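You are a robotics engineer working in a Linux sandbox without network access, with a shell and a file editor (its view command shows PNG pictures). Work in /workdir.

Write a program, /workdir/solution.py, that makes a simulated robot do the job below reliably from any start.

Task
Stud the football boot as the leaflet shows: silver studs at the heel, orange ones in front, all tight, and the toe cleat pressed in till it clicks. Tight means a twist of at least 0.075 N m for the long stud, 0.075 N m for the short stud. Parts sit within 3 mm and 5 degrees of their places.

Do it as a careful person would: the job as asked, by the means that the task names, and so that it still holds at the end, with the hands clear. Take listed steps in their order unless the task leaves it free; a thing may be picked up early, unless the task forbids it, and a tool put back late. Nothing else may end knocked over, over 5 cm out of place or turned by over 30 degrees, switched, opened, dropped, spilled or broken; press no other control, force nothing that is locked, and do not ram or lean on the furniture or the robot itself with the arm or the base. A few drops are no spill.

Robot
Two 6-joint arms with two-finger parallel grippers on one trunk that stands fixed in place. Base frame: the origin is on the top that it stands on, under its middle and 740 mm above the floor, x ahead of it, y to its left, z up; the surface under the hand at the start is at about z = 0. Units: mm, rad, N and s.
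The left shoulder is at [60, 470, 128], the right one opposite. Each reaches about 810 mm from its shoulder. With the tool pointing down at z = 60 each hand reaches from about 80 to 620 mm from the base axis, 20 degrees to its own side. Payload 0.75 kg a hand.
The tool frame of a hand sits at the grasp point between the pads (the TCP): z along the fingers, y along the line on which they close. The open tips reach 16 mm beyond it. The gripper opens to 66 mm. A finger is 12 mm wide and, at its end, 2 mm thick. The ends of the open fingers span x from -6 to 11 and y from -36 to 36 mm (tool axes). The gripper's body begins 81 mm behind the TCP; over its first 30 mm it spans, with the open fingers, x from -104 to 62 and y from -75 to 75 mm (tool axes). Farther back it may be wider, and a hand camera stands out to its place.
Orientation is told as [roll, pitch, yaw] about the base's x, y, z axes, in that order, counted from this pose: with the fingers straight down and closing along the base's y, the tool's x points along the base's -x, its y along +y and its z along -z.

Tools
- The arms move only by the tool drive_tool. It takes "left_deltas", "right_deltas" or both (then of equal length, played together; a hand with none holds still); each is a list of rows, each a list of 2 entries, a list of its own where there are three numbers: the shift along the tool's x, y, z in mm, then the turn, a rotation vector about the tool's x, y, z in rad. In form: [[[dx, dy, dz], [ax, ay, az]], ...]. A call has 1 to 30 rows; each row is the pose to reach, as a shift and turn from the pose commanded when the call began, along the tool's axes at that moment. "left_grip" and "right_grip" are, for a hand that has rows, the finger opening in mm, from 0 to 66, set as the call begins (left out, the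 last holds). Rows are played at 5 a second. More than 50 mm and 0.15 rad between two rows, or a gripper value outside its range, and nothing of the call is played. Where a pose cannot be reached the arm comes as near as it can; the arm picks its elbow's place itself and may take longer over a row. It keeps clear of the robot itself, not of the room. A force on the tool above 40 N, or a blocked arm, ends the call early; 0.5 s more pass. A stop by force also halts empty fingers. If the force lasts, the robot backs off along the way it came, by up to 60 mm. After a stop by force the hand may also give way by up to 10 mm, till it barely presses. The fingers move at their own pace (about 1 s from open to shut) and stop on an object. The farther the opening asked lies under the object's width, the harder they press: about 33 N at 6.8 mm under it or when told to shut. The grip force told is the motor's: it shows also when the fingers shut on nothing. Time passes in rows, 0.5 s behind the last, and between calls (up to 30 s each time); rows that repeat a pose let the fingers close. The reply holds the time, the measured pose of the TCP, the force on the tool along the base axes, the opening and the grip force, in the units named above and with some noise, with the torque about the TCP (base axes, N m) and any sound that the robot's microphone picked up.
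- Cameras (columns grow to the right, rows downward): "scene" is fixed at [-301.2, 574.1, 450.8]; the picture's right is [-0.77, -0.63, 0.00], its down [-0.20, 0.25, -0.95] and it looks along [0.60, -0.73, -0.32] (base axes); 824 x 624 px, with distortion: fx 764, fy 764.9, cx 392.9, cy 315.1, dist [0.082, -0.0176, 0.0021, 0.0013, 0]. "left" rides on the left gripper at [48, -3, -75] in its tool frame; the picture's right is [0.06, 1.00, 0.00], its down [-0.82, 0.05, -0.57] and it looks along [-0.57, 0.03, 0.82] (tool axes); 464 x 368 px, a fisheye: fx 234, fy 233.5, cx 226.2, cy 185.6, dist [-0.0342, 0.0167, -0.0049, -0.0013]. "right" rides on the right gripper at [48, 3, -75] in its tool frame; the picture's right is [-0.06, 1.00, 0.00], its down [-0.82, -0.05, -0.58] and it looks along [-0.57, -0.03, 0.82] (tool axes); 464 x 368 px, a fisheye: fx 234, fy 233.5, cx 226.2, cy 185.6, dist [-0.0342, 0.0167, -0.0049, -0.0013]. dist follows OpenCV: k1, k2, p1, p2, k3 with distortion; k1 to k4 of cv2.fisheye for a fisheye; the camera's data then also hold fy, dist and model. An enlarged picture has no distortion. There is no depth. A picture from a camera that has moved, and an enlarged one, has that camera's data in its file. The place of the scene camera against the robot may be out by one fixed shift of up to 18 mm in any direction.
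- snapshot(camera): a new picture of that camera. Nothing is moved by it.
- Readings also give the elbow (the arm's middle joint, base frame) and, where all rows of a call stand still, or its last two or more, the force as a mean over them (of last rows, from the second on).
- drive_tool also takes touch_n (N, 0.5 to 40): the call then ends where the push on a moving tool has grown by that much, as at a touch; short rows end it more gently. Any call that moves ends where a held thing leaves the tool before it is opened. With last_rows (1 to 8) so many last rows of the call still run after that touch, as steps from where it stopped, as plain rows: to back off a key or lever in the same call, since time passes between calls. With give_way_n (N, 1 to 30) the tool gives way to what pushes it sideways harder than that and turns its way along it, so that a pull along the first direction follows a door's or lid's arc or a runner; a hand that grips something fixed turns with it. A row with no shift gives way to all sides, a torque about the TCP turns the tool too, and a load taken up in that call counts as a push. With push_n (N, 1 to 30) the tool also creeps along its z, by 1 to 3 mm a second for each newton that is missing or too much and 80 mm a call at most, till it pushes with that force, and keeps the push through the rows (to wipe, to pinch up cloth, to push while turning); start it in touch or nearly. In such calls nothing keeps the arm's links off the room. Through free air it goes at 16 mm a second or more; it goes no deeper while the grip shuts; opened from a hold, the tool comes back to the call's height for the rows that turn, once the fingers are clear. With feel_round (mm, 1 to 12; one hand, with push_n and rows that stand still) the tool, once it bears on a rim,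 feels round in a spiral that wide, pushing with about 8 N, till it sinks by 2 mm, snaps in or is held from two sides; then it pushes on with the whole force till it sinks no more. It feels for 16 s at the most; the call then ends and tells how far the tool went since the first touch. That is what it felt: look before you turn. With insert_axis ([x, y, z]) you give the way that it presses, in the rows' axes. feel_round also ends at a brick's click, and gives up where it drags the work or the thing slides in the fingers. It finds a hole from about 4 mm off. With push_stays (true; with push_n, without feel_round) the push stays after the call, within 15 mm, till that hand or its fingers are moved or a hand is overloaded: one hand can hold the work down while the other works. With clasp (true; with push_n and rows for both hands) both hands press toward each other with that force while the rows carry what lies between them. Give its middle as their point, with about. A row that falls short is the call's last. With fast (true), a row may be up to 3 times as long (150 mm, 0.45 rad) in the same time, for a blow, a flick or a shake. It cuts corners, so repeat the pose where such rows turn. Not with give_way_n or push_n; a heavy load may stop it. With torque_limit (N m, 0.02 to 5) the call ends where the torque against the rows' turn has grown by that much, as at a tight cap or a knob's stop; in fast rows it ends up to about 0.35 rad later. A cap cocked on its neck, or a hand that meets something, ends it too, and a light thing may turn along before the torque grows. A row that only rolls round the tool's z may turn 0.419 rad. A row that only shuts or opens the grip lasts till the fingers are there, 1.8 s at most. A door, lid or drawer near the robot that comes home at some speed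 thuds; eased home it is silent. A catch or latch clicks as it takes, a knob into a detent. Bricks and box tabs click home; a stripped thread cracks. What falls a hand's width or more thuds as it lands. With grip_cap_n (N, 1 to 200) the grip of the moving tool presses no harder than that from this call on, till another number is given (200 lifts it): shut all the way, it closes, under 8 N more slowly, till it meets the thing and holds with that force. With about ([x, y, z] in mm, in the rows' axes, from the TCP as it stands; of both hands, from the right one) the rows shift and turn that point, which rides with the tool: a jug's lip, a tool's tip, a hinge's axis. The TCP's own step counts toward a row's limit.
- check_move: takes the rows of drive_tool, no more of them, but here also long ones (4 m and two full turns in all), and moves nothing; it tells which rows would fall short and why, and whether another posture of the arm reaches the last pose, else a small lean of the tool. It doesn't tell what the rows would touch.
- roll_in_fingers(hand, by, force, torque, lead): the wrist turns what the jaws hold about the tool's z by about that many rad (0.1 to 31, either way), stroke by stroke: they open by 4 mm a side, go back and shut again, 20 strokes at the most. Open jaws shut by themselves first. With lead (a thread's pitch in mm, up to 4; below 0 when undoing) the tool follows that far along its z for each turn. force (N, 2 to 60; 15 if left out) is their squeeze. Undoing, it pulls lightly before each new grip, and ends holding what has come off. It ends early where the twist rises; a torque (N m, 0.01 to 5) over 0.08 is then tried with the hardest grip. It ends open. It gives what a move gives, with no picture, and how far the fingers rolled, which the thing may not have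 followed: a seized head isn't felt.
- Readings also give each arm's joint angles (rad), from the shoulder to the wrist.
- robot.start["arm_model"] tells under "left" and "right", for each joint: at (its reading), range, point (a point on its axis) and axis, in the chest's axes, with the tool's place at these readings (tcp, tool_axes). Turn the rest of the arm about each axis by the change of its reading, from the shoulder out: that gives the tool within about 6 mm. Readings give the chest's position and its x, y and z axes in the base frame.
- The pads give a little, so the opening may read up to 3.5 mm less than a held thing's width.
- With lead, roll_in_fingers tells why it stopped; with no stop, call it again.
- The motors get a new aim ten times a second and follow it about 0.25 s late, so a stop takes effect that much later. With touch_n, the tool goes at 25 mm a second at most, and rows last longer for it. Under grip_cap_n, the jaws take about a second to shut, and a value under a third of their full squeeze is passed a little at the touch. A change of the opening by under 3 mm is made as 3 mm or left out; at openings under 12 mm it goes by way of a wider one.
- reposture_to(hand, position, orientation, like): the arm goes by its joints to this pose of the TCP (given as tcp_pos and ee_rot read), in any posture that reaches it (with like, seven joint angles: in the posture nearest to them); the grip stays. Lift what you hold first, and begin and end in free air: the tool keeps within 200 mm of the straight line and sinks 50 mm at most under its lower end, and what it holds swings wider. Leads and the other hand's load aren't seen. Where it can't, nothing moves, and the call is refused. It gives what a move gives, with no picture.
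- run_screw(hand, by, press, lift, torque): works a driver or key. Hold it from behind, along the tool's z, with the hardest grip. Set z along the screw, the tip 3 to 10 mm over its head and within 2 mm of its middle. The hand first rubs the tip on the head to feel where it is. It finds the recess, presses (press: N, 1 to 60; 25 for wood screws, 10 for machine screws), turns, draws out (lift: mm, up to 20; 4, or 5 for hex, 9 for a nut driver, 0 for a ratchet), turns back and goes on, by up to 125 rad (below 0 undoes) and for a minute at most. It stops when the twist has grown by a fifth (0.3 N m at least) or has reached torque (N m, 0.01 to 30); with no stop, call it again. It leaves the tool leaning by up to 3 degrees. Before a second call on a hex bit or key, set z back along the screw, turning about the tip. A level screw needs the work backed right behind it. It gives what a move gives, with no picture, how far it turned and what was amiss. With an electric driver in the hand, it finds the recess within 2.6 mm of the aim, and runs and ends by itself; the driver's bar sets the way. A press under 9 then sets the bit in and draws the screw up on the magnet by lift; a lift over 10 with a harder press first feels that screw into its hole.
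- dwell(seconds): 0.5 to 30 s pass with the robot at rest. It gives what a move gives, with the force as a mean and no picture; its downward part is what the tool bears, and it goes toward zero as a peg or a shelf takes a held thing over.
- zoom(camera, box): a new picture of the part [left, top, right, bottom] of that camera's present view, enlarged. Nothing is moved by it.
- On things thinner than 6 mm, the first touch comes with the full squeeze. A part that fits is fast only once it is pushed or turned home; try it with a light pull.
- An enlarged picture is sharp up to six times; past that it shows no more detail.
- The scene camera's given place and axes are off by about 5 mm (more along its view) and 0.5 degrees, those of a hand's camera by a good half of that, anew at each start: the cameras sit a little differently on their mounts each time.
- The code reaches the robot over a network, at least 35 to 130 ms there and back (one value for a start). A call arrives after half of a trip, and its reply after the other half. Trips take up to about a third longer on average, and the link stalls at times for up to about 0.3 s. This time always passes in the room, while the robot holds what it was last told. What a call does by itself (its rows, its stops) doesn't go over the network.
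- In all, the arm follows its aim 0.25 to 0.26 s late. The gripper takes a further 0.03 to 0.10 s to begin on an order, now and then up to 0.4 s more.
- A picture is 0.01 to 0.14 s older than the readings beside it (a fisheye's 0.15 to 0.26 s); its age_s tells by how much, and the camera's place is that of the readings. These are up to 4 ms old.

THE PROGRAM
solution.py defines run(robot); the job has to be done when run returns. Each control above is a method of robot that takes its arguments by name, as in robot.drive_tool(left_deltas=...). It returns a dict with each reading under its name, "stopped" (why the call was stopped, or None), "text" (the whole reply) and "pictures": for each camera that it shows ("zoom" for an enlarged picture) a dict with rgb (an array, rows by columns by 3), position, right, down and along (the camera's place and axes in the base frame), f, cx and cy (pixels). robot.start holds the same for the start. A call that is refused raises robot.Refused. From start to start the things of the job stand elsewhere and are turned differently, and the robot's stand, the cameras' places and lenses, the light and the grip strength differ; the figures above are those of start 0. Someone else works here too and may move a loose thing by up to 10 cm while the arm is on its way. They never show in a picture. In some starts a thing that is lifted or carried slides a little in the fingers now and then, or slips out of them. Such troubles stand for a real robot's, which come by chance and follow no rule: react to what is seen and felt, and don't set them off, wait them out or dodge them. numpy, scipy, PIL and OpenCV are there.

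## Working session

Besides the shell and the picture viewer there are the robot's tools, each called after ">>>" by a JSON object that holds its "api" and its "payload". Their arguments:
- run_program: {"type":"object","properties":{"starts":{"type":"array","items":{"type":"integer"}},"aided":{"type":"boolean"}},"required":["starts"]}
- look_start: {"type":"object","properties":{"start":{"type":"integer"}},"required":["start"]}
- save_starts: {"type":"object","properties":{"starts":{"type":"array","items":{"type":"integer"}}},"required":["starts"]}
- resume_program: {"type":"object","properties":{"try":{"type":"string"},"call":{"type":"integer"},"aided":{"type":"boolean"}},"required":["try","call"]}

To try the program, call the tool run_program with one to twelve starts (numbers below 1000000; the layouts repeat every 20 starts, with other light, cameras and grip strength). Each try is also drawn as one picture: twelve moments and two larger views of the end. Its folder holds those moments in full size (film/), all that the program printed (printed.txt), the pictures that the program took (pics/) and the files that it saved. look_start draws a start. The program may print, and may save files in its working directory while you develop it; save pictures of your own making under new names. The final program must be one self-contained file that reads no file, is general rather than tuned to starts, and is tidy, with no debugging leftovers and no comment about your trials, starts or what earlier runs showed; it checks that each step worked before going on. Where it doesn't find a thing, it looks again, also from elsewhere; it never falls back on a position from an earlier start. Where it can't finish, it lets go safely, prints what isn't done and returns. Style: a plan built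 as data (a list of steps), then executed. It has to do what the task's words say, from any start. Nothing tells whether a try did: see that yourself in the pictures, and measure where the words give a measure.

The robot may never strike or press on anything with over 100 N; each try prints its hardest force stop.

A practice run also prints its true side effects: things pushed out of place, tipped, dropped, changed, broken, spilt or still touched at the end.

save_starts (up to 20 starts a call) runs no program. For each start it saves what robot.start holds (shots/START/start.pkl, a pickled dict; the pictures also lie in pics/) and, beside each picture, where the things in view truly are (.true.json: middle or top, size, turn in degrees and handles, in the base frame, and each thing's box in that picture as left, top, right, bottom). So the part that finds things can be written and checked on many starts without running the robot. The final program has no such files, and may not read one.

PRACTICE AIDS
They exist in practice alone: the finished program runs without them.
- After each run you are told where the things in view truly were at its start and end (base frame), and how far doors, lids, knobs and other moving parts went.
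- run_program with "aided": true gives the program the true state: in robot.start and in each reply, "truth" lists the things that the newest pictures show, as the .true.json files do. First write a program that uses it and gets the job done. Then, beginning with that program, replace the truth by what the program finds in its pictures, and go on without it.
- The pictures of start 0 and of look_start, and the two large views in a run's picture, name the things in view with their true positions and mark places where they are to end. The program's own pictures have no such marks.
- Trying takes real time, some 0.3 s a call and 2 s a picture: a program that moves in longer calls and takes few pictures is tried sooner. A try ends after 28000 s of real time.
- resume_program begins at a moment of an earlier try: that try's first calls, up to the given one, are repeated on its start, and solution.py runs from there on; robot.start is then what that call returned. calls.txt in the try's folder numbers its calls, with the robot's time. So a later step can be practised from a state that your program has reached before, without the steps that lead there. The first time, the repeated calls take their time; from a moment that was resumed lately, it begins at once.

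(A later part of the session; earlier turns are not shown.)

```bash
cd /workdir && ls -la . src dev runs 2>/dev/null | head -120 && cat src/1_core.py
```

```text
.:
total 64
drwxr-xr-x  8 agent agent  4096 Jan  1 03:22 .
drwxr-xr-x 22 root  root   4096 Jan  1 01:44 ..
drwxr-xr-x  2 agent agent  4096 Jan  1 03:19 dev
drwxr-xr-x  2 agent agent  4096 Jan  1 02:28 pics
drwxr-xr-x 22 agent agent  4096 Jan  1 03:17 runs
drwxr-xr-x 22 agent agent  4096 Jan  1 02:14 shots
-rw-r--r--  1 agent agent 28920 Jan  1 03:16 solution.py
drwxr-xr-x  2 agent agent  4096 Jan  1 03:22 src
drwxr-xr-x  3 agent agent  4096 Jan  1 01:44 start0

dev:
total 160
drwxr-xr-x 2 agent agent  4096 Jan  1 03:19 .
drwxr-xr-x 8 agent agent  4096 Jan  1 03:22 ..
-rw-r--r-- 1 agent agent   697 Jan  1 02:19 a1.py
-rw-r--r-- 1 agent agent  1242 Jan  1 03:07 a10.py
-rw-r--r-- 1 agent agent  1698 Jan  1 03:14 a11.py
-rw-r--r-- 1 agent agent  3067 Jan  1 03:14 a12.py
-rw-r--r-- 1 agent agent   619 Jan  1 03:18 a13.py
-rw-r--r-- 1 agent agent  2174 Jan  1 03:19 a14.py
-rw-r--r-- 1 agent agent   470 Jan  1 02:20 a2.py
-rw-r--r-- 1 agent agent  1766 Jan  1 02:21 a3.py
-rw-r--r-- 1 agent agent   883 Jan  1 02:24 a4.py
-rw-r--r-- 1 agent agent  1039 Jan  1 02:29 a5.py
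-rw-r--r-- 1 agent agent   873 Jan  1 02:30 a6.py
-rw-r--r-- 1 agent agent  1860 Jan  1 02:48 a7.py
-rw-r--r-- 1 agent agent  3512 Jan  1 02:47 a8.py
-rw-r--r-- 1 agent agent  1010 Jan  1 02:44 a9.py
-rw-r--r-- 1 agent agent  1625 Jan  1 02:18 base.py
-rw-r--r-- 1 agent agent  1648 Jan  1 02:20 cam.py
-rw-r--r-- 1 agent agent 11865 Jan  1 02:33 core.py
-rw-r--r-- 1 agent agent 14953 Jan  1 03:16 core2.py
-rw-r--r-- 1 agent agent  1528 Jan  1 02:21 det.py
-rw-r--r-- 1 agent agent   795 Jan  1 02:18 e1.py
-rw-r--r-- 1 agent agent  1638 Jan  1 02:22 e2.py
-rw-r--r-- 1 agent agent  1096 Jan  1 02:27 e3.py
-rw-r--r-- 1 agent agent  1527 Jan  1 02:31 e4.py
-rw-r--r-- 1 agent agent  2075 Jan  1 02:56 e5.py
-rw-r--r-- 1 agent agent   439 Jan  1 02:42 e6.py
-rw-r--r-- 1 agent agent  3224 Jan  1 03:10 e7.py
-rw-r--r-- 1 agent agent  1071 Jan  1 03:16 e8.py
-rw-r--r-- 1 agent agent  1031 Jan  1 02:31 harness.py
-rw-r--r-- 1 agent agent  1363 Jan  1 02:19 kin.py
-rw-r--r-- 1 agent agent  1230 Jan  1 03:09 layouts.json
-rw-r--r-- 1 agent agent   781 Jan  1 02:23 mont.py
-rw-r--r-- 1 agent agent  1727 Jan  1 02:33 replay.py
-rw-r--r-- 1 agent agent   303 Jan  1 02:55 zm.py

runs:
total 88
drwxr-xr-x 22 agent agent 4096 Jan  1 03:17 .
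drwxr-xr-x  8 agent agent 4096 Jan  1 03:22 ..
drwxr-xr-x  3 agent agent 4096 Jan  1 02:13 002_start1
drwxr-xr-x  4 agent agent 4096 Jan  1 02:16 004_start9
drwxr-xr-x  4 agent agent 4096 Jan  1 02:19 005_start9
drwxr-xr-x  4 agent agent 4096 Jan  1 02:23 006_start1
drwxr-xr-x  4 agent agent 4096 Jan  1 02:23 006_start3
drwxr-xr-x  4 agent agent 4096 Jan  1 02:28 007_start7
drwxr-xr-x  4 agent agent 4096 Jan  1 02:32 008_start16
drwxr-xr-x  4 agent agent 4096 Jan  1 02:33 008_start3
drwxr-xr-x  4 agent agent 4096 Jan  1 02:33 008_start4
drwxr-xr-x  4 agent agent 4096 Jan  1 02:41 009_start0
drwxr-xr-x  4 agent agent 4096 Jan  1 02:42 010_start0
drwxr-xr-x  4 agent agent 4096 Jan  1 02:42 010_start1
drwxr-xr-x  4 agent agent 4096 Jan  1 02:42 010_start2
drwxr-xr-x  4 agent agent 4096 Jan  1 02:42 010_start3
drwxr-xr-x  4 agent agent 4096 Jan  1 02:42 010_start4
drwxr-xr-x  4 agent agent 4096 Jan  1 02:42 010_start5
drwxr-xr-x  4 agent agent 4096 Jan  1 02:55 011_start0
drwxr-xr-x  4 agent agent 4096 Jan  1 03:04 012_start0
drwxr-xr-x  4 agent agent 4096 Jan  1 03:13 013_start0
drwxr-xr-x  4 agent agent 4096 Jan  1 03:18 014_start4

src:
total 48
drwxr-xr-x 2 agent agent  4096 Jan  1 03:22 .
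drwxr-xr-x 8 agent agent  4096 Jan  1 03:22 ..
-rw-r--r-- 1 agent agent 14350 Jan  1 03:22 1_core.py
-rw-r--r-- 1 agent agent  7683 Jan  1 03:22 2_things.py
-rw-r--r-- 1 agent agent 16287 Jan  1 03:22 3_hands.py
from copy import copy
from itertools import combinations, permutations
from typing import NamedTuple

import cv2
import numpy as np
from scipy.linalg import block_diag
from scipy.spatial import ConvexHull
from scipy.spatial.transform import Rotation

# ----------------------------------------------------------------- geometry

DOWN = np.diag([-1.0, 1.0, -1.0, 1.0])


def shift(x=0.0, y=0.0, z=0.0):
    T = np.eye(4)
    T[:3, 3] = x, y, z
    return T


def turn(x=0.0, y=0.0, z=0.0):
    T = np.eye(4)
    T[:3, :3] = cv2.Rodrigues(np.array([x, y, z], float))[0]
    return T


def pose_of(step):
    return shift(*step[:3]) @ turn(*step[3:])


def step_of(T):
    return np.r_[T[:3, 3], Rotation.from_matrix(T[:3, :3]).as_rotvec()]


def inverse(T):
    return np.linalg.inv(T)


def apply(T, points):
    return np.asarray(points, float) @ T[:3, :3].T + T[:3, 3]


def frame(axes, origin):
    u, _, vt = np.linalg.svd(np.array(axes, float).T)
    T = shift(*origin)
    T[:3, :3] = u @ vt
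    return T


def unit(v):
    return v / np.linalg.norm(v, axis=-1, keepdims=True)


def wrap(angle, period=2 * np.pi):
    return (angle + period / 2) % period - period / 2


def heading(T):
    return np.arctan2(T[1, 0], T[0, 0])


def circle(radius, z, count=36):
    a = np.arange(count) * 2 * np.pi / count
    return np.c_[radius * np.cos(a), radius * np.sin(a), np.full(count, z)]


def rectangle(half_x, half_y, z):
    return np.array([[half_x, half_y, z], [-half_x, half_y, z], [-half_x, -half_y, z], [half_x, -half_y, z]], float)


def spread_of(*sigmas):
    return np.diag(np.square(sigmas))


def eye_of(T):
    return inverse(T)[:3, 3]


class Solid:
    """A convex body."""

    def __init__(self, *points):
        hull = ConvexHull(np.vstack(points))
        self.points = hull.points[hull.vertices]
        self.planes = np.unique(hull.equations.round(5), axis=0)

    def moved(self, T):
        solid = copy(self)
        solid.points, solid.planes = apply(T, self.points), self.planes @ inverse(T)
        return solid

    def heights(self, points):
        return points @ self.planes[:, :3].T + self.planes[:, 3]

    def distance(self, points):
        return self.heights(points).max(-1)

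    def hides(self, points, eye, margin):
        rate = (eye - points) @ self.planes[:, :3].T + 1e-9
        crossing = (margin - self.heights(points)) / rate
        return np.where(rate < 0, crossing, 0).max(1) < np.where(rate > 0, crossing, 1).min(1)

    def outline(self, eye):
        along = unit(unit(self.points - eye).mean(0))
        right = unit(np.cross(along, [0.31, 0.93, 0.2]))
        seen = (self.points - eye) @ np.array([right, np.cross(along, right), along]).T
        return self.points[ConvexHull(seen[:, :2] / np.maximum(seen[:, 2:], 1e-3)).vertices[::-1]]


class Edges:
    """Points on a model's edges, each with its tangent and the colour change expected across it.

    Seen from the camera the inside lies to the left of the tangent. A colour of zero accepts any change.
    """

    def __init__(self, points=(), tangents=(), colours=(), tags=()):
        self.points, self.tangents, self.colours = (np.reshape(a, (-1, 3)) for a in (points, tangents, colours))
        self.tags = np.array(tags, int)

    @staticmethod
    def along(corners, colour=(0, 0, 0), spacing=1.0, tag=0, closed=True):
        corners = np.asarray(corners, float)
        path = np.vstack([corners, corners[:1]]) if closed else corners
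        sides = np.diff(path, axis=0)
        ends = np.r_[0, np.cumsum(np.linalg.norm(sides, axis=1))]
        count = max(1, int(round(ends[-1] / spacing)))
        at = (np.arange(count) + 0.5) * ends[-1] / count
        i = np.searchsorted(ends, at) - 1
        tangents = unit(sides[i])
        return Edges(path[i] + tangents * (at - ends[i])[:, None], tangents, [colour] * count, [tag] * count)

    def __add__(self, other):
        return Edges(*(np.concatenate([getattr(self, k), getattr(other, k)])
                       for k in ("points", "tangents", "colours", "tags")))

    def __len__(self):
        return len(self.tags)

    def only(self, keep):
        return Edges(self.points[keep], self.tangents[keep], self.colours[keep], self.tags[keep])

    def moved(self, T):
        return Edges(apply(T, self.points), self.tangents @ T[:3, :3].T, self.colours, self.tags)

    def unhidden(self, solids, eye, margin):
        keep = np.ones(len(self), bool)
        for solid in solids:
            keep &= ~solid.hides(self.points, eye, margin)
        return self.only(keep)


# ----------------------------------------------------------------- pictures

class Picture:
    def __init__(self, data):
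        self.rgb = np.asarray(data["rgb"], np.float32)
        self.focal = np.array([data["f"], data.get("fy", data["f"])], float)
        self.centre = np.array([data["cx"], data["cy"]], float)
        self.fisheye = np.array(data["dist"], float) if data.get("model") == "fisheye" else None
        self.read_pose = frame([data["right"], data["down"], data["along"]], data["position"])

    def pixels(self, points):
        xy, z = points[..., :2], points[..., 2:]
        if self.fisheye is None:
            return xy / np.maximum(z, 1e-3) * self.focal + self.centre
        r = np.linalg.norm(xy, axis=-1, keepdims=True) + 1e-9
        angle = np.minimum(np.arctan2(r, z), 1.4)
        return xy / r * angle * np.polyval([*self.fisheye[::-1], 1], angle ** 2) * self.focal + self.centre

    def inside(self, uv, border=3):
        size = np.array(self.rgb.shape[1::-1])
        ok = ((uv >= border) & (uv <= size - 1 - border)).all(-1)
        if self.fisheye is not None:
            ok &= np.linalg.norm(uv - self.centre, axis=-1) < 0.49 * size[0] - border
        return ok

    def sample(self, uv):
        uv = uv.astype(np.float32)
        return cv2.remap(self.rgb, uv[..., 0], uv[..., 1], cv2.INTER_LINEAR)

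    def top_view(self, T, centre, half, pitch):
        """The picture laid out on the level plane through centre, and the place of each of its cells."""
        steps = np.arange(-half, half + pitch / 2, pitch)
        grid = np.stack(np.broadcast_arrays(steps[None, :], steps[:, None], 0.0), -1) + centre
        uv = self.pixels(apply(T, grid))
        return self.sample(uv) * self.inside(uv)[..., None], grid

    def in_view(self, edges, T):
        return edges.only(self.inside(self.pixels(apply(T, edges.points))))

    def project(self, edges, T):
        uv = self.pixels(apply(T, edges.points))
        tangent = unit(self.pixels(apply(T, edges.points + 0.1 * edges.tangents)) - uv + 1e-12)
        return uv, tangent, np.c_[-tangent[:, 1], tangent[:, 0]]

    def search(self, edges, T, spread, stride):
        """Try the steps that the prior allows, stride px apart, for the one that lays the edges best on the picture."""
        edges = self.in_view(edges, T)
        if len(edges) < 6:
            return np.zeros(6)
        edges = edges.only(slice(None, None, len(edges) // 200 + 1))
        uv, _, normals = self.project(edges, T)
        root = np.linalg.cholesky(spread + 1e-12 * np.eye(6))
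        moves = np.array([self.pixels(apply(T @ pose_of(0.01 * step), edges.points)) - uv for step in root.T]) * 100
        modes, sizes, _ = np.linalg.svd(moves.reshape(6, -1) / np.sqrt(len(uv)), full_matrices=False)
        counts = np.minimum(3 * sizes[:4] / stride, (28, 28, 6, 2)).astype(int)
        grid = np.stack(np.meshgrid(*[np.arange(-n, n + 1) * stride / size for n, size in zip(counts, sizes)]), -1)
        tries = grid.reshape(-1, 4) @ modes[:, :4].T
        tries = tries[np.linalg.norm(tries, axis=1) < 3.5].astype(np.float32)
        smooth = cv2.GaussianBlur(self.rgb, (0, 0), 0.7 * stride)
        slopes = np.stack([np.gradient(smooth, axis=1), np.gradient(smooth, axis=0)], -1) * 2 * stride
        score = -0.004 * len(uv) * (tries ** 2).sum(1)
        for place, normal, colour, move in zip(uv, normals, edges.colours, moves.transpose(1, 0, 2)):
            u, v = np.clip(np.rint(place + tries @ move).astype(int), 0, np.array(smooth.shape[1::-1]) - 1).T
            change = slopes[v, u] @ normal
            response = change @ colour if colour.any() else np.sqrt((change ** 2).mean(1))
            score += np.tanh(np.maximum(response, -3) / 12)
        return root @ tries[score.argmax()]

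    def trace(self, edges, T, reach):
        """Search across each model edge for the picture's edge: its place, normal and strength."""
        uv, tangent, normal = self.project(edges, T)
        offsets = np.arange(-reach - 3, reach + 3.01, 0.5)
        line = uv[:, None] + normal[:, None] * offsets[None, :, None]
        profile = sum(self.sample(line + k * tangent[:, None]) for k in (-1, 0, 1)) / 3
        slope = 2 * np.gradient(cv2.GaussianBlur(profile, (9, 1), 1.6), axis=1)
        response = np.where(edges.colours.any(1)[:, None], np.einsum("nsc,nc->ns", slope, edges.colours),
                            np.sqrt((slope ** 2).mean(2)))
        peak = (response >= np.roll(response, 1, 1)) & (response > np.roll(response, -1, 1)) & (response > 0)
        merit = np.where(peak & (np.abs(offsets) <= reach), response * np.exp(-(offsets / reach) ** 2), 0)
        best, rows = np.clip(merit.argmax(1), 1, len(offsets) - 2), np.arange(len(uv))
        a, b, c = (response[rows, best + k] for k in (-1, 0, 1))
        found = offsets[best] + 0.5 * np.clip(0.5 * (a - c) / np.minimum(a - 2 * b + c, -1e-6), -0.5, 0.5)
        strength = np.where((merit.max(1) > 0) & self.inside(uv), b, 0)
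        return uv + normal * found[:, None], normal, strength

    def settle(self, points, found, normal, trust, T, spread, step, tolerances, tags=None, bloom=0.7):
        """The step of the pose T that brings model points onto lines of the picture, its covariance, the misses.

        Light and blur move an edge, so all lines of one tag may lie off by a common amount (about bloom px).
        """
        groups = np.zeros((len(points), 0)) if tags is None else tags[:, None] == np.unique(tags)
        prior = block_diag(np.linalg.inv(spread), np.eye(groups.shape[1]) * 10 / bloom ** 2)
        x = np.r_[step, np.zeros(groups.shape[1])]

        def misses(s):
            return ((self.pixels(apply(T @ pose_of(s), points)) - found) * normal).sum(1) + groups @ x[6:]
        for tolerance in tolerances:
            miss = misses(x[:6])
            J = np.column_stack([(misses(x[:6] + d) - miss) / d.sum() for d in np.diag([1e-2] * 3 + [1e-4] * 3)]
                                + [groups])
            weight = trust / (1 + (miss / tolerance) ** 2) ** 2
            information = prior + J.T @ (J * weight[:, None])
            x = x - np.linalg.solve(information, prior @ x + J.T @ (weight * miss))
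        return x[:6], np.linalg.inv(information)[:6, :6], misses(x[:6])

    def fit(self, model, T, spread, reaches, step=np.zeros(6), noise=1.0, bloom=0.7):
        """Fit the pose T @ pose_of(step) to the edges that model(pose) lists; spread is the step's prior."""
        result = Fit(step, spread, Edges(), np.zeros(0, bool))
        for reach in reaches:
            pose = T @ pose_of(result.step)
            edges = self.in_view(model(pose), pose)
            if len(edges) < 6:
                return Fit(step, spread, Edges(), np.zeros(0, bool))
            found, normal, strength = self.trace(edges, pose, reach)
            trust = np.clip(strength / 4 - 0.25, 0, 1) / noise ** 2
            *solution, miss = self.settle(edges.points, found, normal, trust, T, spread, result.step,
                                          reach * np.array([1.5, 0.7, 0.4]), edges.tags, bloom)
            result = Fit(*solution, edges, (np.abs(miss) < noise) & (strength > 2))
        return result

    def match(self, model, T, spread, bloom=0.7):
        """Search widely, then fit."""
        enlarged = self.fisheye is None
        step = self.search(model(T), T, spread, 3.5 if enlarged else 1.5)
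        return self.fit(model, T, spread, (7, 4, 3) if enlarged else (4, 2.5, 2), step, 1.5 if enlarged else 0.8, bloom)


class Fit(NamedTuple):
    step: np.ndarray
    spread: np.ndarray
    edges: Edges
    met: np.ndarray

    def share(self, tag=None):
        """The part of the edges in view (of one tag) that the picture shows where the model has them."""
        chosen = self.met if tag is None else self.met[self.edges.tags == tag]
        return chosen.sum() / max(len(chosen), 12)


# ----------------------------------------------------------------- arms

JOINTS = [0, 1, 3, 4, 5, 6]


class Kinematics:
    def __init__(self, start, side):
        model = start["arm_model"][side]
        chest = frame(start["chest axes"], start["chest position"])
        self.zero = np.array(model["at"])[JOINTS]
        self.limits = np.array(model["range"])[JOINTS]
        self.points = apply(chest, model["point"])[JOINTS]
        self.axes = unit(np.array(model["axis"])[JOINTS] @ chest[:3, :3].T)
        self.home = chest @ frame(model["tool_axes"], model["tcp"])

    def chain(self, q):
        """The tool's pose and each joint's point and axis."""
        T, points, axes = np.eye(4), [], []
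        for point, axis, angle in zip(self.points, self.axes, q - self.zero):
            points.append(apply(T, point))
            axes.append(T[:3, :3] @ axis)
            link = turn(*(axis * angle))
            link[:3, 3] = point - link[:3, :3] @ point
            T = T @ link
        return T @ self.home, np.array(points), np.array(axes)

    def forward(self, q):
        return self.chain(q)[0]

    def twists(self, q, T):
        """How the hand moves for each joint, as steps in the frame T."""
        _, points, axes = self.chain(q)
        R = T[:3, :3]
        return np.vstack([(np.cross(axes, T[:3, 3] - points) @ R).T, (axes @ R).T])

    def solve(self, goal, seed):
        """Joint angles near the seed that reach the goal, or None."""
        q = np.array(seed, float)
        for _ in range(40):
            T = self.forward(q)
            error = step_of(inverse(T) @ goal)
            if np.abs(error[:3]).max() < 1e-3 and np.abs(error[3:]).max() < 1e-5:
                return q
            dq = np.linalg.lstsq(self.twists(q, T), error, rcond=None)[0]
            q += dq * min(1.0, 0.5 / np.abs(dq).max())
            q[2] = max(q[2], 0.05)
        return None
```

```bash
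cd /workdir && cat src/2_things.py src/3_hands.py
```

```text
# ----------------------------------------------------------------- things

class Shape:
    """A stud or the cleat. Its frame lies under the middle of its head, z up; the shank reaches below."""

    def __init__(self, solids, shank, grips, colour=(0, 0, 0), creases=()):
        self.solids, self.shank, self.grips, self.colour, self.creases = solids, shank, grips, colour, creases
        self.depth = -shank.points[:, 2].min()

    def edges(self, eye):
        edges = sum((Edges.along(solid.outline(eye), self.colour, 0.6) for solid in self.solids), Edges())
        edges = edges.only(np.array([~solid.hides(edges.points, 2 * edges.points - eye, -0.1)
                                     for solid in self.solids]).all(0))
        for corners in self.creases:
            edges += Edges.along(corners, spacing=0.6, tag=1, closed=len(corners) > 2)
        return edges.unhidden(self.solids, eye, -0.1)


def hexagon(z):
    return circle(16 / np.sqrt(3), z, 6)


HEX_GRIPS = [(k * np.pi / 3, 16.0) for k in range(6)]
THREAD = Solid(circle(2.5, 0, 8), circle(2.5, -7, 8))
LONG_STUD = Shape([Solid(hexagon(0), hexagon(8)), Solid(circle(7.7, 8), circle(6.2, 17))], THREAD, HEX_GRIPS,
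                  creases=[hexagon(8), circle(6.2, 17), *np.stack([hexagon(0), hexagon(8)], 1)])
SHORT_STUD = Shape([Solid(hexagon(0), hexagon(8)), Solid(circle(7.7, 8), circle(6.8, 13))], THREAD, HEX_GRIPS,
                   colour=(-0.7, 1, 0))
CLEAT = Shape([Solid(rectangle(11.8, 5.1, 0), rectangle(12.25, 5.55, 0.6), rectangle(12.25, 5.55, 9.6),
                     rectangle(8.6, 5.55, 14.3), rectangle(8.6, 4.9, 15))],
              Solid(rectangle(9, 3.5, 0), rectangle(9, 3.5, -5)),
              [(k * np.pi / 2, 24.5 if k % 2 else 11.1) for k in range(4)], colour=(0.7, 0, -0.7))

# Places on the boot: x toward the toe, z = 0 on top of the sockets.
SOCKETS = np.array([[-96.7, 20.9, 0], [-96.7, -21.1, 0], [21.85, 30.55, 0], [21.85, -31.45, 0],
                    [71.3, 27.4, 0], [71.3, -34.6, 0]])
SLOT = shift(111.1, -6.6, -2.9) @ turn(0, 0, np.pi / 2)
SOLE = -8.2
BOOT_HEIGHT = 163.0


class Boot:
    CONES = [Solid(circle(9, 0) + place, circle(13.2, SOLE) + place) for place in SOCKETS]
    HEEL = [[-137, 12], [-125, 30], [-100, 39], [-10, 42], [-10, -39], [-100, -41], [-125, -30], [-137, -12]]
    FRONT = [[-20, 41], [35, 50], [65, 49], [100, 37], [125, 20], [138, -6], [125, -32], [100, -47], [65, -54],
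             [20, -49], [-20, -38]]
    BODY = [Solid(*[np.c_[half, np.full(len(half), z)] for z in (SOLE, -BOOT_HEIGHT)]) for half in (HEEL, FRONT)]
    SOLIDS = BODY + CONES + [Solid(rectangle(130, 60, 20 - BOOT_HEIGHT), rectangle(130, 60, -BOOT_HEIGHT))]
    bloom = 1.5

    def __init__(self):
        self.pose = shift(260, 0, BOOT_HEIGHT)

    def edges(self, eye):
        edges = Edges.along(apply(SLOT, rectangle(11.7, 5.7, 0)), (-0.6, -0.6, -0.6), 1.5, tag=2)
        edges += Edges.along(apply(SLOT, rectangle(10.65, 4.65, 0)), (0.6, 0.6, 0.6), 1.5, tag=3)
        for place, cone in zip(SOCKETS, self.CONES):
            spacing = np.linalg.norm(eye - place) / 110
            edges += Edges.along(circle(5.1, 0) + place, (0, 0, 1), spacing)
            edges += Edges.along(cone.outline(eye), (0.7, 0, -1), 1.5 * spacing, tag=1)
        return edges.unhidden(self.CONES, eye, -0.1)

    @staticmethod
    def marks(picture, T):
        """Places on the sole's level that look like an empty socket or an orange stud."""
        view, grid = picture.top_view(T, np.zeros(3), 330, 1.0)
        dy, dx = np.mgrid[-9:10, -9:10]
        radius, angle = np.hypot(dx, dy), np.arctan2(dy, dx)

        def mean(image, mask):
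            return cv2.filter2D(image, -1, (mask / mask.sum()).astype(np.float32))
        blue = view[..., 2]
        core = mean(blue, radius < 3.5)
        rim = np.min([mean(blue, (radius > 5.6) & (radius < 7.8) & (np.cos(angle - a) > 0.87))
                      for a in np.arange(8) * np.pi / 4], 0)
        score = np.maximum((rim - core) / (rim + core + 30), cv2.GaussianBlur(orange(view).astype(np.float32), (0, 0), 6))
        peaks = (score == cv2.dilate(score, np.ones((15, 15)))) & (score > 0.33)
        return grid[peaks][np.argsort(-score[peaks])[:12]]

    def guesses(self, picture, T):
        """Where the boot may be: lists of points on it and of the points on the old level that they appear at."""
        marks = self.marks(picture, T)
        seen, model = marks[:, 0] + 1j * marks[:, 1], SOCKETS[:, 0] + 1j * SOCKETS[:, 1]
        found = {}
        for s0, s1 in permutations(seen, 2):
            for m0, m1 in combinations(model, 2):
                factor = (s1 - s0) / (m1 - m0)
                apart = np.abs((factor * (model - m0) + s0)[:, None] - seen)
                near = apart.min(1) < 8
                if 0.82 < abs(factor) < 1.2 and near.sum() >= 3:
                    key = tuple(np.flatnonzero(near)), tuple(apart.argmin(1)[near])
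                    found[key] = (1 - (apart.min(1)[near] / 9) ** 2).sum()
        return [(SOCKETS[list(i)], marks[list(j)]) for i, j in sorted(found, key=found.get, reverse=True)[:4]]


BLOCK_TOP = 20.0
BLOCKS = {"left": (np.array([0.0, 215.0, 0.0]), 60.0, 25.0), "right": (np.array([-10.0, -232.5, 0.0]), 80.0, 47.5)}


class Kit:
    """The mat with its two wooden blocks."""

    SOLIDS = [Solid(rectangle(x, y, 0) + middle, rectangle(x, y, BLOCK_TOP) + middle) for middle, x, y in BLOCKS.values()]
    SOLIDS.append(Solid(rectangle(120, 300, 0), rectangle(120, 300, 6)))
    bloom = 0.7

    def __init__(self):
        self.pose = shift(270, 0, 0)

    def edges(self, eye):
        middle, half_x, half_y = BLOCKS["left" if eye[1] > 0 else "right"]
        mat = Edges.along(rectangle(120, 300, 6), (1, 0, 0), 8.0, tag=1)
        turned_away = np.cross(mat.tangents, eye - mat.points)[:, 2] > 0
        return (Edges.along(rectangle(half_x, half_y, BLOCK_TOP) + middle, (-1, 0, 0), 3.0)
                + mat.only(turned_away & (np.linalg.norm(mat.points - middle, axis=1) < 200)))

    def guesses(self, picture, T):
        middle, half_x, half_y = BLOCKS["left" if eye_of(T)[1] > 0 else "right"]
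        view, grid = picture.top_view(T, middle + [0, 0, BLOCK_TOP], 300, 2.0)
        warmth = np.clip((view[..., 0] - view[..., 1]) / (view.sum(2) + 60) / 0.06, -1, 1)
        dy, dx = np.mgrid[-52:53, -52:53] * 2.0
        best = (0.0,)
        for angle in np.radians(np.arange(-40, 41, 4)):
            along, across = dx * np.cos(angle) + dy * np.sin(angle), dy * np.cos(angle) - dx * np.sin(angle)
            out = np.maximum(np.abs(along) - half_x, np.abs(across) - half_y)
            wood, mat = (out < 0) & (out > -14), (out > 0) & (out < 14)
            score = cv2.filter2D(warmth, -1, (wood / wood.sum() - mat / mat.sum()).astype(np.float32) / 2,
                                 borderType=cv2.BORDER_CONSTANT)
            best = max(best, (score.max(), angle, score.argmax()))
        if best[0] < 0.45:
            return []
        corners = rectangle(half_x, half_y, 0)
        return [(corners + middle + [0, 0, BLOCK_TOP],
                 apply(turn(0, 0, best[1]), corners) + grid.reshape(-1, 3)[best[2]])]


def orange(rgb):
    return rgb[..., 0] > 1.8 * rgb[..., 1] + 15


class Part:
    """A loose part, the thing or hand that holds it, and its seat on the boot."""

    def __init__(self, name, shape, kit, hole):
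        self.name, self.shape = name, shape
        self.holder, self.local = kit, shift(*hole, BLOCK_TOP)
        self.seat = None

    @property
    def pose(self):
        return self.holder.pose @ self.local

    def solids(self):
        return [solid.moved(self.pose) for solid in self.shape.solids]


# ----------------------------------------------------------------- hands

class Setback(Exception):
    """A check failed; the step has to be taken up again."""


TIP = np.array([0.0, 0.0, 16.0])
FINGERTIP = np.array([[12.2, 12.9, -9], [7.3, 1.55, 16], [7.3, -0.1, 16], [-2.7, -0.1, 16], [-11.8, 2.4, -9]])
PAD_MIDDLE = 2.3
PLAY = np.array([2.0, 15.0, 8.0, 3.5, 5.0, 2.5]) * 1e-3
STILL = [[0.0, 0.0, 0.0], [0.0, 0.0, 0.0]]
WRIST = np.array([0.0, 0.0, -200.0])
REACH = 597.0


def finger_solids(gap):
    sections = ((16, (-2.7, 7.3), (0, 1.6)), (-9, (-11.8, 12.2), (1.5, 13)), (-45, (-27, 27), (2, 22)),
                (-67, (-21, 21), (3, 22)))
    return [Solid([[x, side * (gap / 2 + y), z] for z, xs, ys in sections for x in xs for y in ys]) for side in (1, -1)]


def finger_edges(gap):
    """The outline of both fingertips as the hand's camera sees it."""
    edges = Edges()
    for side in (1, -1):
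        corners = ((FINGERTIP + [0, gap / 2, 0]) * [1, side, 1])[::side]
        for a, b in zip(corners, corners[1:]):
            trim = 0.3 * unit(b - a)
            edges += Edges.along([a + trim, b - trim], (0.6, 0.6, 0.6), 0.4 if a[2] == b[2] else 2.0, closed=False)
    return edges


def box_points(*spans):
    axes = [np.linspace(low, high, int((high - low) / 14) + 2) for low, high in spans]
    return np.stack(np.meshgrid(*axes), -1).reshape(-1, 3)


HAND_BODY = np.vstack([box_points((-12, 12), (-30, 30), (-25, -9)), box_points((-27, 27), (-42, 42), (-67, -45)),
                       box_points((-31, 31), (-75, 75), (-111, -67)), box_points((30, 62), (-12, 12), (-111, -71)),
                       box_points((-118, -40), (-22, 22), (-145, -95)), box_points((-40, 40), (-40, 40), (-230, -111))])


class Hand:
    def __init__(self, robot, side):
        self.robot, self.side = robot, side
        self.arm = Kinematics(robot.start, side)
        self.shoulder = self.arm.points[1]
        self.bias = np.zeros(12)
        self.note(robot.start)
        self.last_seen = self.q
        self.aim = self.arm.forward(self.q)
        self.lens = Picture(robot.start["pictures"][side])
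        self.mount = inverse(self.aim) @ self.lens.read_pose
        self.calibrated = False

    def note(self, reply):
        read = shift(*reply[self.side + "_tcp_pos"])
        read[:3, :3] = Rotation.from_euler("xyz", reply[self.side + "_ee_rot"]).as_matrix()
        joints = np.array(reply[self.side + "_joint angles"])[JOINTS]
        q = self.arm.solve(read @ DOWN, joints)
        self.q = q if q is not None and np.abs(q - joints).max() < 0.02 else joints
        self.gap = reply[self.side + "_finger_gap"]
        self.reply = reply

    @property
    def offset(self):
        return self.bias[:6] + self.bias[6:]

    @property
    def pose(self):
        return self.arm.forward(self.q + self.offset)

    def joints_for(self, pose, seed):
        q = self.arm.solve(pose, seed + self.offset)
        return None if q is None else q - self.offset

    def stretch(self, pose):
        return np.linalg.norm(apply(pose, WRIST) - self.shoulder)

    def posture(self, pose, margin=0.12):
        """Joint readings for a pose in the arm's usual posture, or None where it is out of range."""
        if self.stretch(pose) > REACH + 4:
            return None
        toward, home = apply(pose, WRIST) - self.shoulder, self.arm.home[:3, 3] - self.shoulder
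        seed = self.arm.zero.copy()
        seed[0] += wrap(np.arctan2(toward[1], toward[0]) - np.arctan2(home[1], home[0])) * self.arm.axes[0, 2]
        seed[1:5] = 0.2, 1.3, 0.0, 1.6
        T, _, axes = self.arm.chain(seed)
        seed[5] += Rotation.from_matrix(pose[:3, :3] @ T[:3, :3].T).as_rotvec() @ axes[5]
        q = self.joints_for(pose, seed)
        if q is None:
            return None
        q[5] = wrap(q[5])
        within = (q > self.arm.limits[:, 0] + margin) & (q < self.arm.limits[:, 1] - margin)
        return q if within.all() and q[4] > 0.35 and q[2] > 0.35 else None

    def drawn_in(self, pose):
        """The pose, shifted level toward the shoulder as far as the arm's length demands."""
        arm = apply(pose, WRIST) - self.shoulder
        over = np.linalg.norm(arm[:2]) - np.sqrt(max(REACH ** 2 - arm[2] ** 2, 0))
        return shift(*-unit(arm[:2]) * max(over, 0)) @ pose

    def send(self, rows, grip=None, **options):
        """One call of the drive. The rows count from the commanded pose, which is kept track of."""
        options[self.side + "_deltas"] = rows
        if grip is not None:
            options[self.side + "_grip"] = float(grip)
        self.note(self.robot.drive_tool(**options))
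        self.aim = self.aim @ pose_of(np.ravel(rows[-1]))
        if self.reply["stopped"] or "push_n" in options:
            self.aim = self.arm.forward(self.q)
        return self.reply["stopped"]

    def grip(self, opening, rows=2):
        self.send([STILL] * rows, opening)

    def drive(self, aims, **options):
        """Play joint aims as rows, in as many calls as they need."""
        poses = [self.aim]
        for q in aims:
            start = poses[-1]
            step = step_of(inverse(start) @ self.arm.forward(q))
            parts = int(max(np.linalg.norm(step[:3]) / 48, np.linalg.norm(step[3:]) / 0.145)) + 1
            poses += [start @ pose_of(step * (k + 1) / parts) for k in range(parts)]
        for first in range(1, len(poses), 30):
            steps = [step_of(inverse(self.aim) @ pose) for pose in poses[first:first + 30]]
            stopped = self.send([step.reshape(2, 3).tolist() for step in steps], **options)
            if stopped:
                raise Setback(stopped)

    def follow(self, path, free=True, **options):
        """Go along joint readings. Each joint is led by its play, which is taken back at the end."""
        aims, last, lead = [], self.q, np.zeros(6)
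        for q in path:
            moving = np.abs(q - last) > 6e-4
            lead = np.where(moving, np.sign(q - last) * PLAY, lead)
            last = np.where(moving, q, last)
            aims.append(q + lead)
        self.drive(aims + [aims[-1], path[-1]], **options)
        if free:
            miss = self.q - path[-1]
            self.aim = self.arm.forward(path[-1] + np.where(np.abs(miss) > 2 * PLAY, 0.8, 0.3) * miss)

    def line(self, goal, stride=25.0, seed=None):
        path = [self.q if seed is None else seed]
        start = self.arm.forward(path[0] + self.offset)
        step = step_of(inverse(start) @ goal)
        count = int(max(np.linalg.norm(step[:3]) / stride, np.linalg.norm(step[3:]) / 0.1)) + 1
        for k in range(1, count + 1):
            path.append(self.joints_for(start @ pose_of(step * k / count), path[-1]))
            if path[-1] is None or (path[-1] < self.arm.limits[:, 0]).any() or (path[-1] > self.arm.limits[:, 1]).any():
                raise Setback("a pose is out of reach")
        return path[1:]

    def move(self, goal, stride=25.0, **options):
        self.follow(self.line(goal, stride), **options)

    def miss(self, goal):
        return apply(self.pose, TIP) - apply(goal, TIP)

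    def settle(self, goal, within):
        """Move, and correct by the readings till the fingertips are that near."""
        for _ in range(4):
            self.move(goal, 12.0)
            if np.linalg.norm(self.miss(goal)) < within:
                break

    def roll(self, to, rate=0.41, wait=2, sink=0.0, **options):
        """Turn only the wrist's last joint, after some rows of waiting for the fingers."""
        angle = to - self.q[5] - step_of(inverse(self.arm.forward(self.q)) @ self.aim)[5]
        count = min(int(abs(angle) / rate) + 1, 30 - wait)
        rows = [[[0.0, 0.0, sink * k / count], [0.0, 0.0, angle * k / count]] for k in range(1, count + 1)]
        before = self.aim
        stopped = self.send([STILL] * wait + rows, **options)
        if stopped:
            self.aim = before @ turn(0, 0, step_of(inverse(before) @ self.aim)[5])
        return stopped

    def picture(self, around=None, size=45):
        """A picture of the hand's camera, enlarged around a point of the tool frame if one is given."""
        if around is None:
            return Picture(self.robot.snapshot(camera=self.side)["pictures"][self.side])
        centre = self.lens.pixels(apply(inverse(self.mount), around))
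        u, v = np.clip(centre, size, np.array(self.lens.rgb.shape[1::-1]) - size).astype(int).tolist()
        box = [u - size, v - size, u + size, v + size]
        return Picture(self.robot.zoom(camera=self.side, box=box)["pictures"]["zoom"])

    def calibrate(self):
        """Find where the camera sits on the hand, from the outline of the open fingertips."""
        edges = finger_edges(self.gap).moved(shift(*-TIP))
        T = inverse(self.mount) @ shift(*TIP)
        spread = spread_of(3, 3, 3, 0.005, 0.005, 0.005)
        fit = self.picture().match(lambda pose: edges, T, spread, 0.5)
        shares = [fit.share()]
        for side in (1, -1):
            T = T @ pose_of(fit.step)
            picture = self.picture(apply(self.mount @ T, [2, side * self.gap / 2, -8]))
            fit = picture.fit(lambda pose: edges, T, fit.spread + spread * 0.05 * (side > 0), (9, 5, 3), noise=1.5)
            shares.append(fit.share())
        if min(shares) > 0.7:
            self.mount = shift(*TIP) @ inverse(T @ pose_of(fit.step))
            self.calibrated = True


# ----------------------------------------------------------------- what is where

class World:
    """The parts, and a Kalman filter over each arm's joint offsets (lasting and passing) and the boot's and kit's pose."""

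    PASSING = np.array([0.004, 0.008, 0.008, 0.008, 0.008, 0.008])

    def __init__(self, robot):
        self.left, self.right = self.hands = Hand(robot, "left"), Hand(robot, "right")
        self.boot, self.kit = self.things = Boot(), Kit()
        self.states = {self.left: slice(0, 12), self.right: slice(12, 24), self.boot: slice(24, 30), self.kit: slice(30, 36)}
        arm = [0.015, 0.025, 0.025, 0.04, 0.04, 0.04, *self.PASSING]
        self.spread = spread_of(*arm, *arm, 0, 0, 1.5, 0.02, 0.02, 0, 0, 0, 0.3, 0.002, 0.002, 0)
        self.parts = [Part("silver stud", LONG_STUD, self.kit, (x, 215)) for x in (-30, 30)]
        self.parts += [Part("orange stud", SHORT_STUD, self.kit, (x, y)) for y in (-260, -205) for x in (-10, 45)]
        self.parts += [Part("toe cleat", CLEAT, self.kit, (-65, -232.5))]
        self.found = set()

    def held(self, hand):
        return next((part for part in self.parts if part.holder is hand), None)

    def loosen(self, thing, shift_mm, turn_rad, tilt=0.1):
        state = self.states[thing]
        tilt *= thing is self.boot
        self.spread[state, state] += spread_of(shift_mm, shift_mm, tilt * min(shift_mm, 10), tilt * min(turn_rad, 0.1),
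                                               tilt * min(turn_rad, 0.1), turn_rad)

    def age(self, hand):
        travel = np.abs(hand.q - hand.last_seen) @ [1, 1, 1, 0.5, 0.5, 0.15]
        keep = np.exp(-travel / 0.8 - 0.01)
        passing = slice(self.states[hand].start + 6, self.states[hand].stop)
        hand.bias[6:] *= keep
        self.spread[passing] *= keep
        self.spread[:, passing] *= keep
        self.spread[passing, passing] += spread_of(*self.PASSING) * (1 - keep ** 2)
        hand.last_seen = hand.q

    def predict(self, hand, thing):
        """The thing's pose before the hand's camera, its covariance, and how it depends on the filter's state."""
        H = np.zeros((6, 36))
        H[:, self.states[thing]] = np.eye(6)
        H[:, self.states[hand]] = np.tile(-hand.arm.twists(hand.q + hand.offset, thing.pose), 2)
        return inverse(hand.pose @ hand.mount) @ thing.pose, H @ self.spread @ H.T, H

    def absorb(self, hand, thing, fit):
        T, S, H = self.predict(hand, thing)
        seen = T @ pose_of(fit.step)
        gain = self.spread @ H.T @ np.linalg.inv(S)
        self.spread = self.spread - gain @ (S - fit.spread) @ gain.T
        for _ in range(3):
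            change = gain @ step_of(inverse(self.predict(hand, thing)[0]) @ seen)
            for each in self.hands:
                each.bias += change[self.states[each]]
            for each in self.things:
                each.pose = each.pose @ pose_of(change[self.states[each]])

    def visible(self, hand, thing):
        """The model of a thing's edges, less those that the fingers or other things hide."""
        to_camera = inverse(hand.pose @ hand.mount)
        near = [solid.moved(inverse(hand.mount)) for solid in finger_solids(hand.gap)]
        near += [solid.moved(to_camera) for part in self.parts if part.holder is hand for solid in part.solids()]
        if thing is self.kit and self.boot in self.found:
            near += [solid.moved(to_camera @ self.boot.pose) for solid in Boot.BODY]
        own = [solid.moved(part.local) for part in self.parts if part.holder is thing
               for solid in part.shape.solids + [part.shape.shank]]

        def model(pose):
            edges = thing.edges(eye_of(pose)).unhidden(own, eye_of(pose), 1.5)
            return edges.moved(pose).unhidden(near, np.zeros(3), 0.8).moved(inverse(pose))
        return model

    def track(self, hand, thing, picture, least=0.6):
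        """Correct the thing's place and the arm's offsets by a picture; False if it is not where it was."""
        self.age(hand)
        T, S, _ = self.predict(hand, thing)
        fit = picture.match(self.visible(hand, thing), T, S, thing.bloom)
        if fit.share() < least or fit.met.sum() < 15:
            return False
        self.absorb(hand, thing, fit)
        return True

    def find(self, hand, thing, picture):
        """Look for the thing anywhere in a picture."""
        self.age(hand)
        old_pose, old_spread = thing.pose, self.spread.copy()
        old_view = self.predict(hand, thing)[0]
        self.loosen(thing, 40, 0.3)
        best = (35, None)
        for points, seen in thing.guesses(picture, old_view):
            a, b = (p[:, 0] + 1j * p[:, 1] for p in (points, seen))
            angle = np.angle(np.vdot(a - a.mean(), b - b.mean()))
            thing.pose = old_pose @ shift(*seen.mean(0)) @ turn(0, 0, angle) @ shift(*-points.mean(0))
            T, S, _ = self.predict(hand, thing)
            step, rough, _ = picture.settle(np.repeat(points, 2, 0), np.repeat(picture.pixels(apply(old_view, seen)), 2, 0),
                                            np.tile(np.eye(2), (len(points), 1)), 0.05, T, S, np.zeros(6), (50, 20, 10))
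            model = self.visible(hand, thing)
            start = T @ pose_of(step)
            step = step_of(pose_of(step) @ pose_of(picture.search(model(start), start, rough, 1.5)))
            fit = picture.fit(model, T, S, (4, 3, 2.5, 2), step, 0.8, thing.bloom)
            merit = fit.met.sum() - (~fit.met).sum()
            if fit.share() > 0.7 and merit > best[0]:
                best = merit, thing.pose, fit
        if best[1] is None:
            thing.pose, self.spread = old_pose, old_spread
            return False
        thing.pose = best[1]
        self.absorb(hand, thing, best[2])
        self.found.add(thing)
        return True

    def measure(self, hand, part, picture, spread):
        """Fit a part to an enlarged picture. Gives its pose in its holder's frame, and the share of edges met."""
        fingers = [solid.moved(inverse(hand.mount)) for solid in finger_solids(hand.gap)]

        def model(pose):
            return part.shape.edges(eye_of(pose)).moved(pose).unhidden(fingers, np.zeros(3), 0.4).moved(inverse(pose))
        fit = picture.match(model, inverse(hand.pose @ hand.mount) @ part.pose, spread)
        return part.local @ pose_of(fit.step), fit.share()

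    def clearance(self, pose, but=None):
        """How far the hand's body stays from everything else."""
        points = apply(pose, HAND_BODY)
        gaps = [points[:, 2].min() - 6]
        for thing in self.things:
            local = apply(inverse(thing.pose), points)
            gaps += [solid.distance(local).min() for solid in thing.SOLIDS]
        gaps += [solid.distance(points).min() for part in self.parts
                 if part is not but and part.holder not in self.hands for solid in part.solids()]
        return min(gaps)
```

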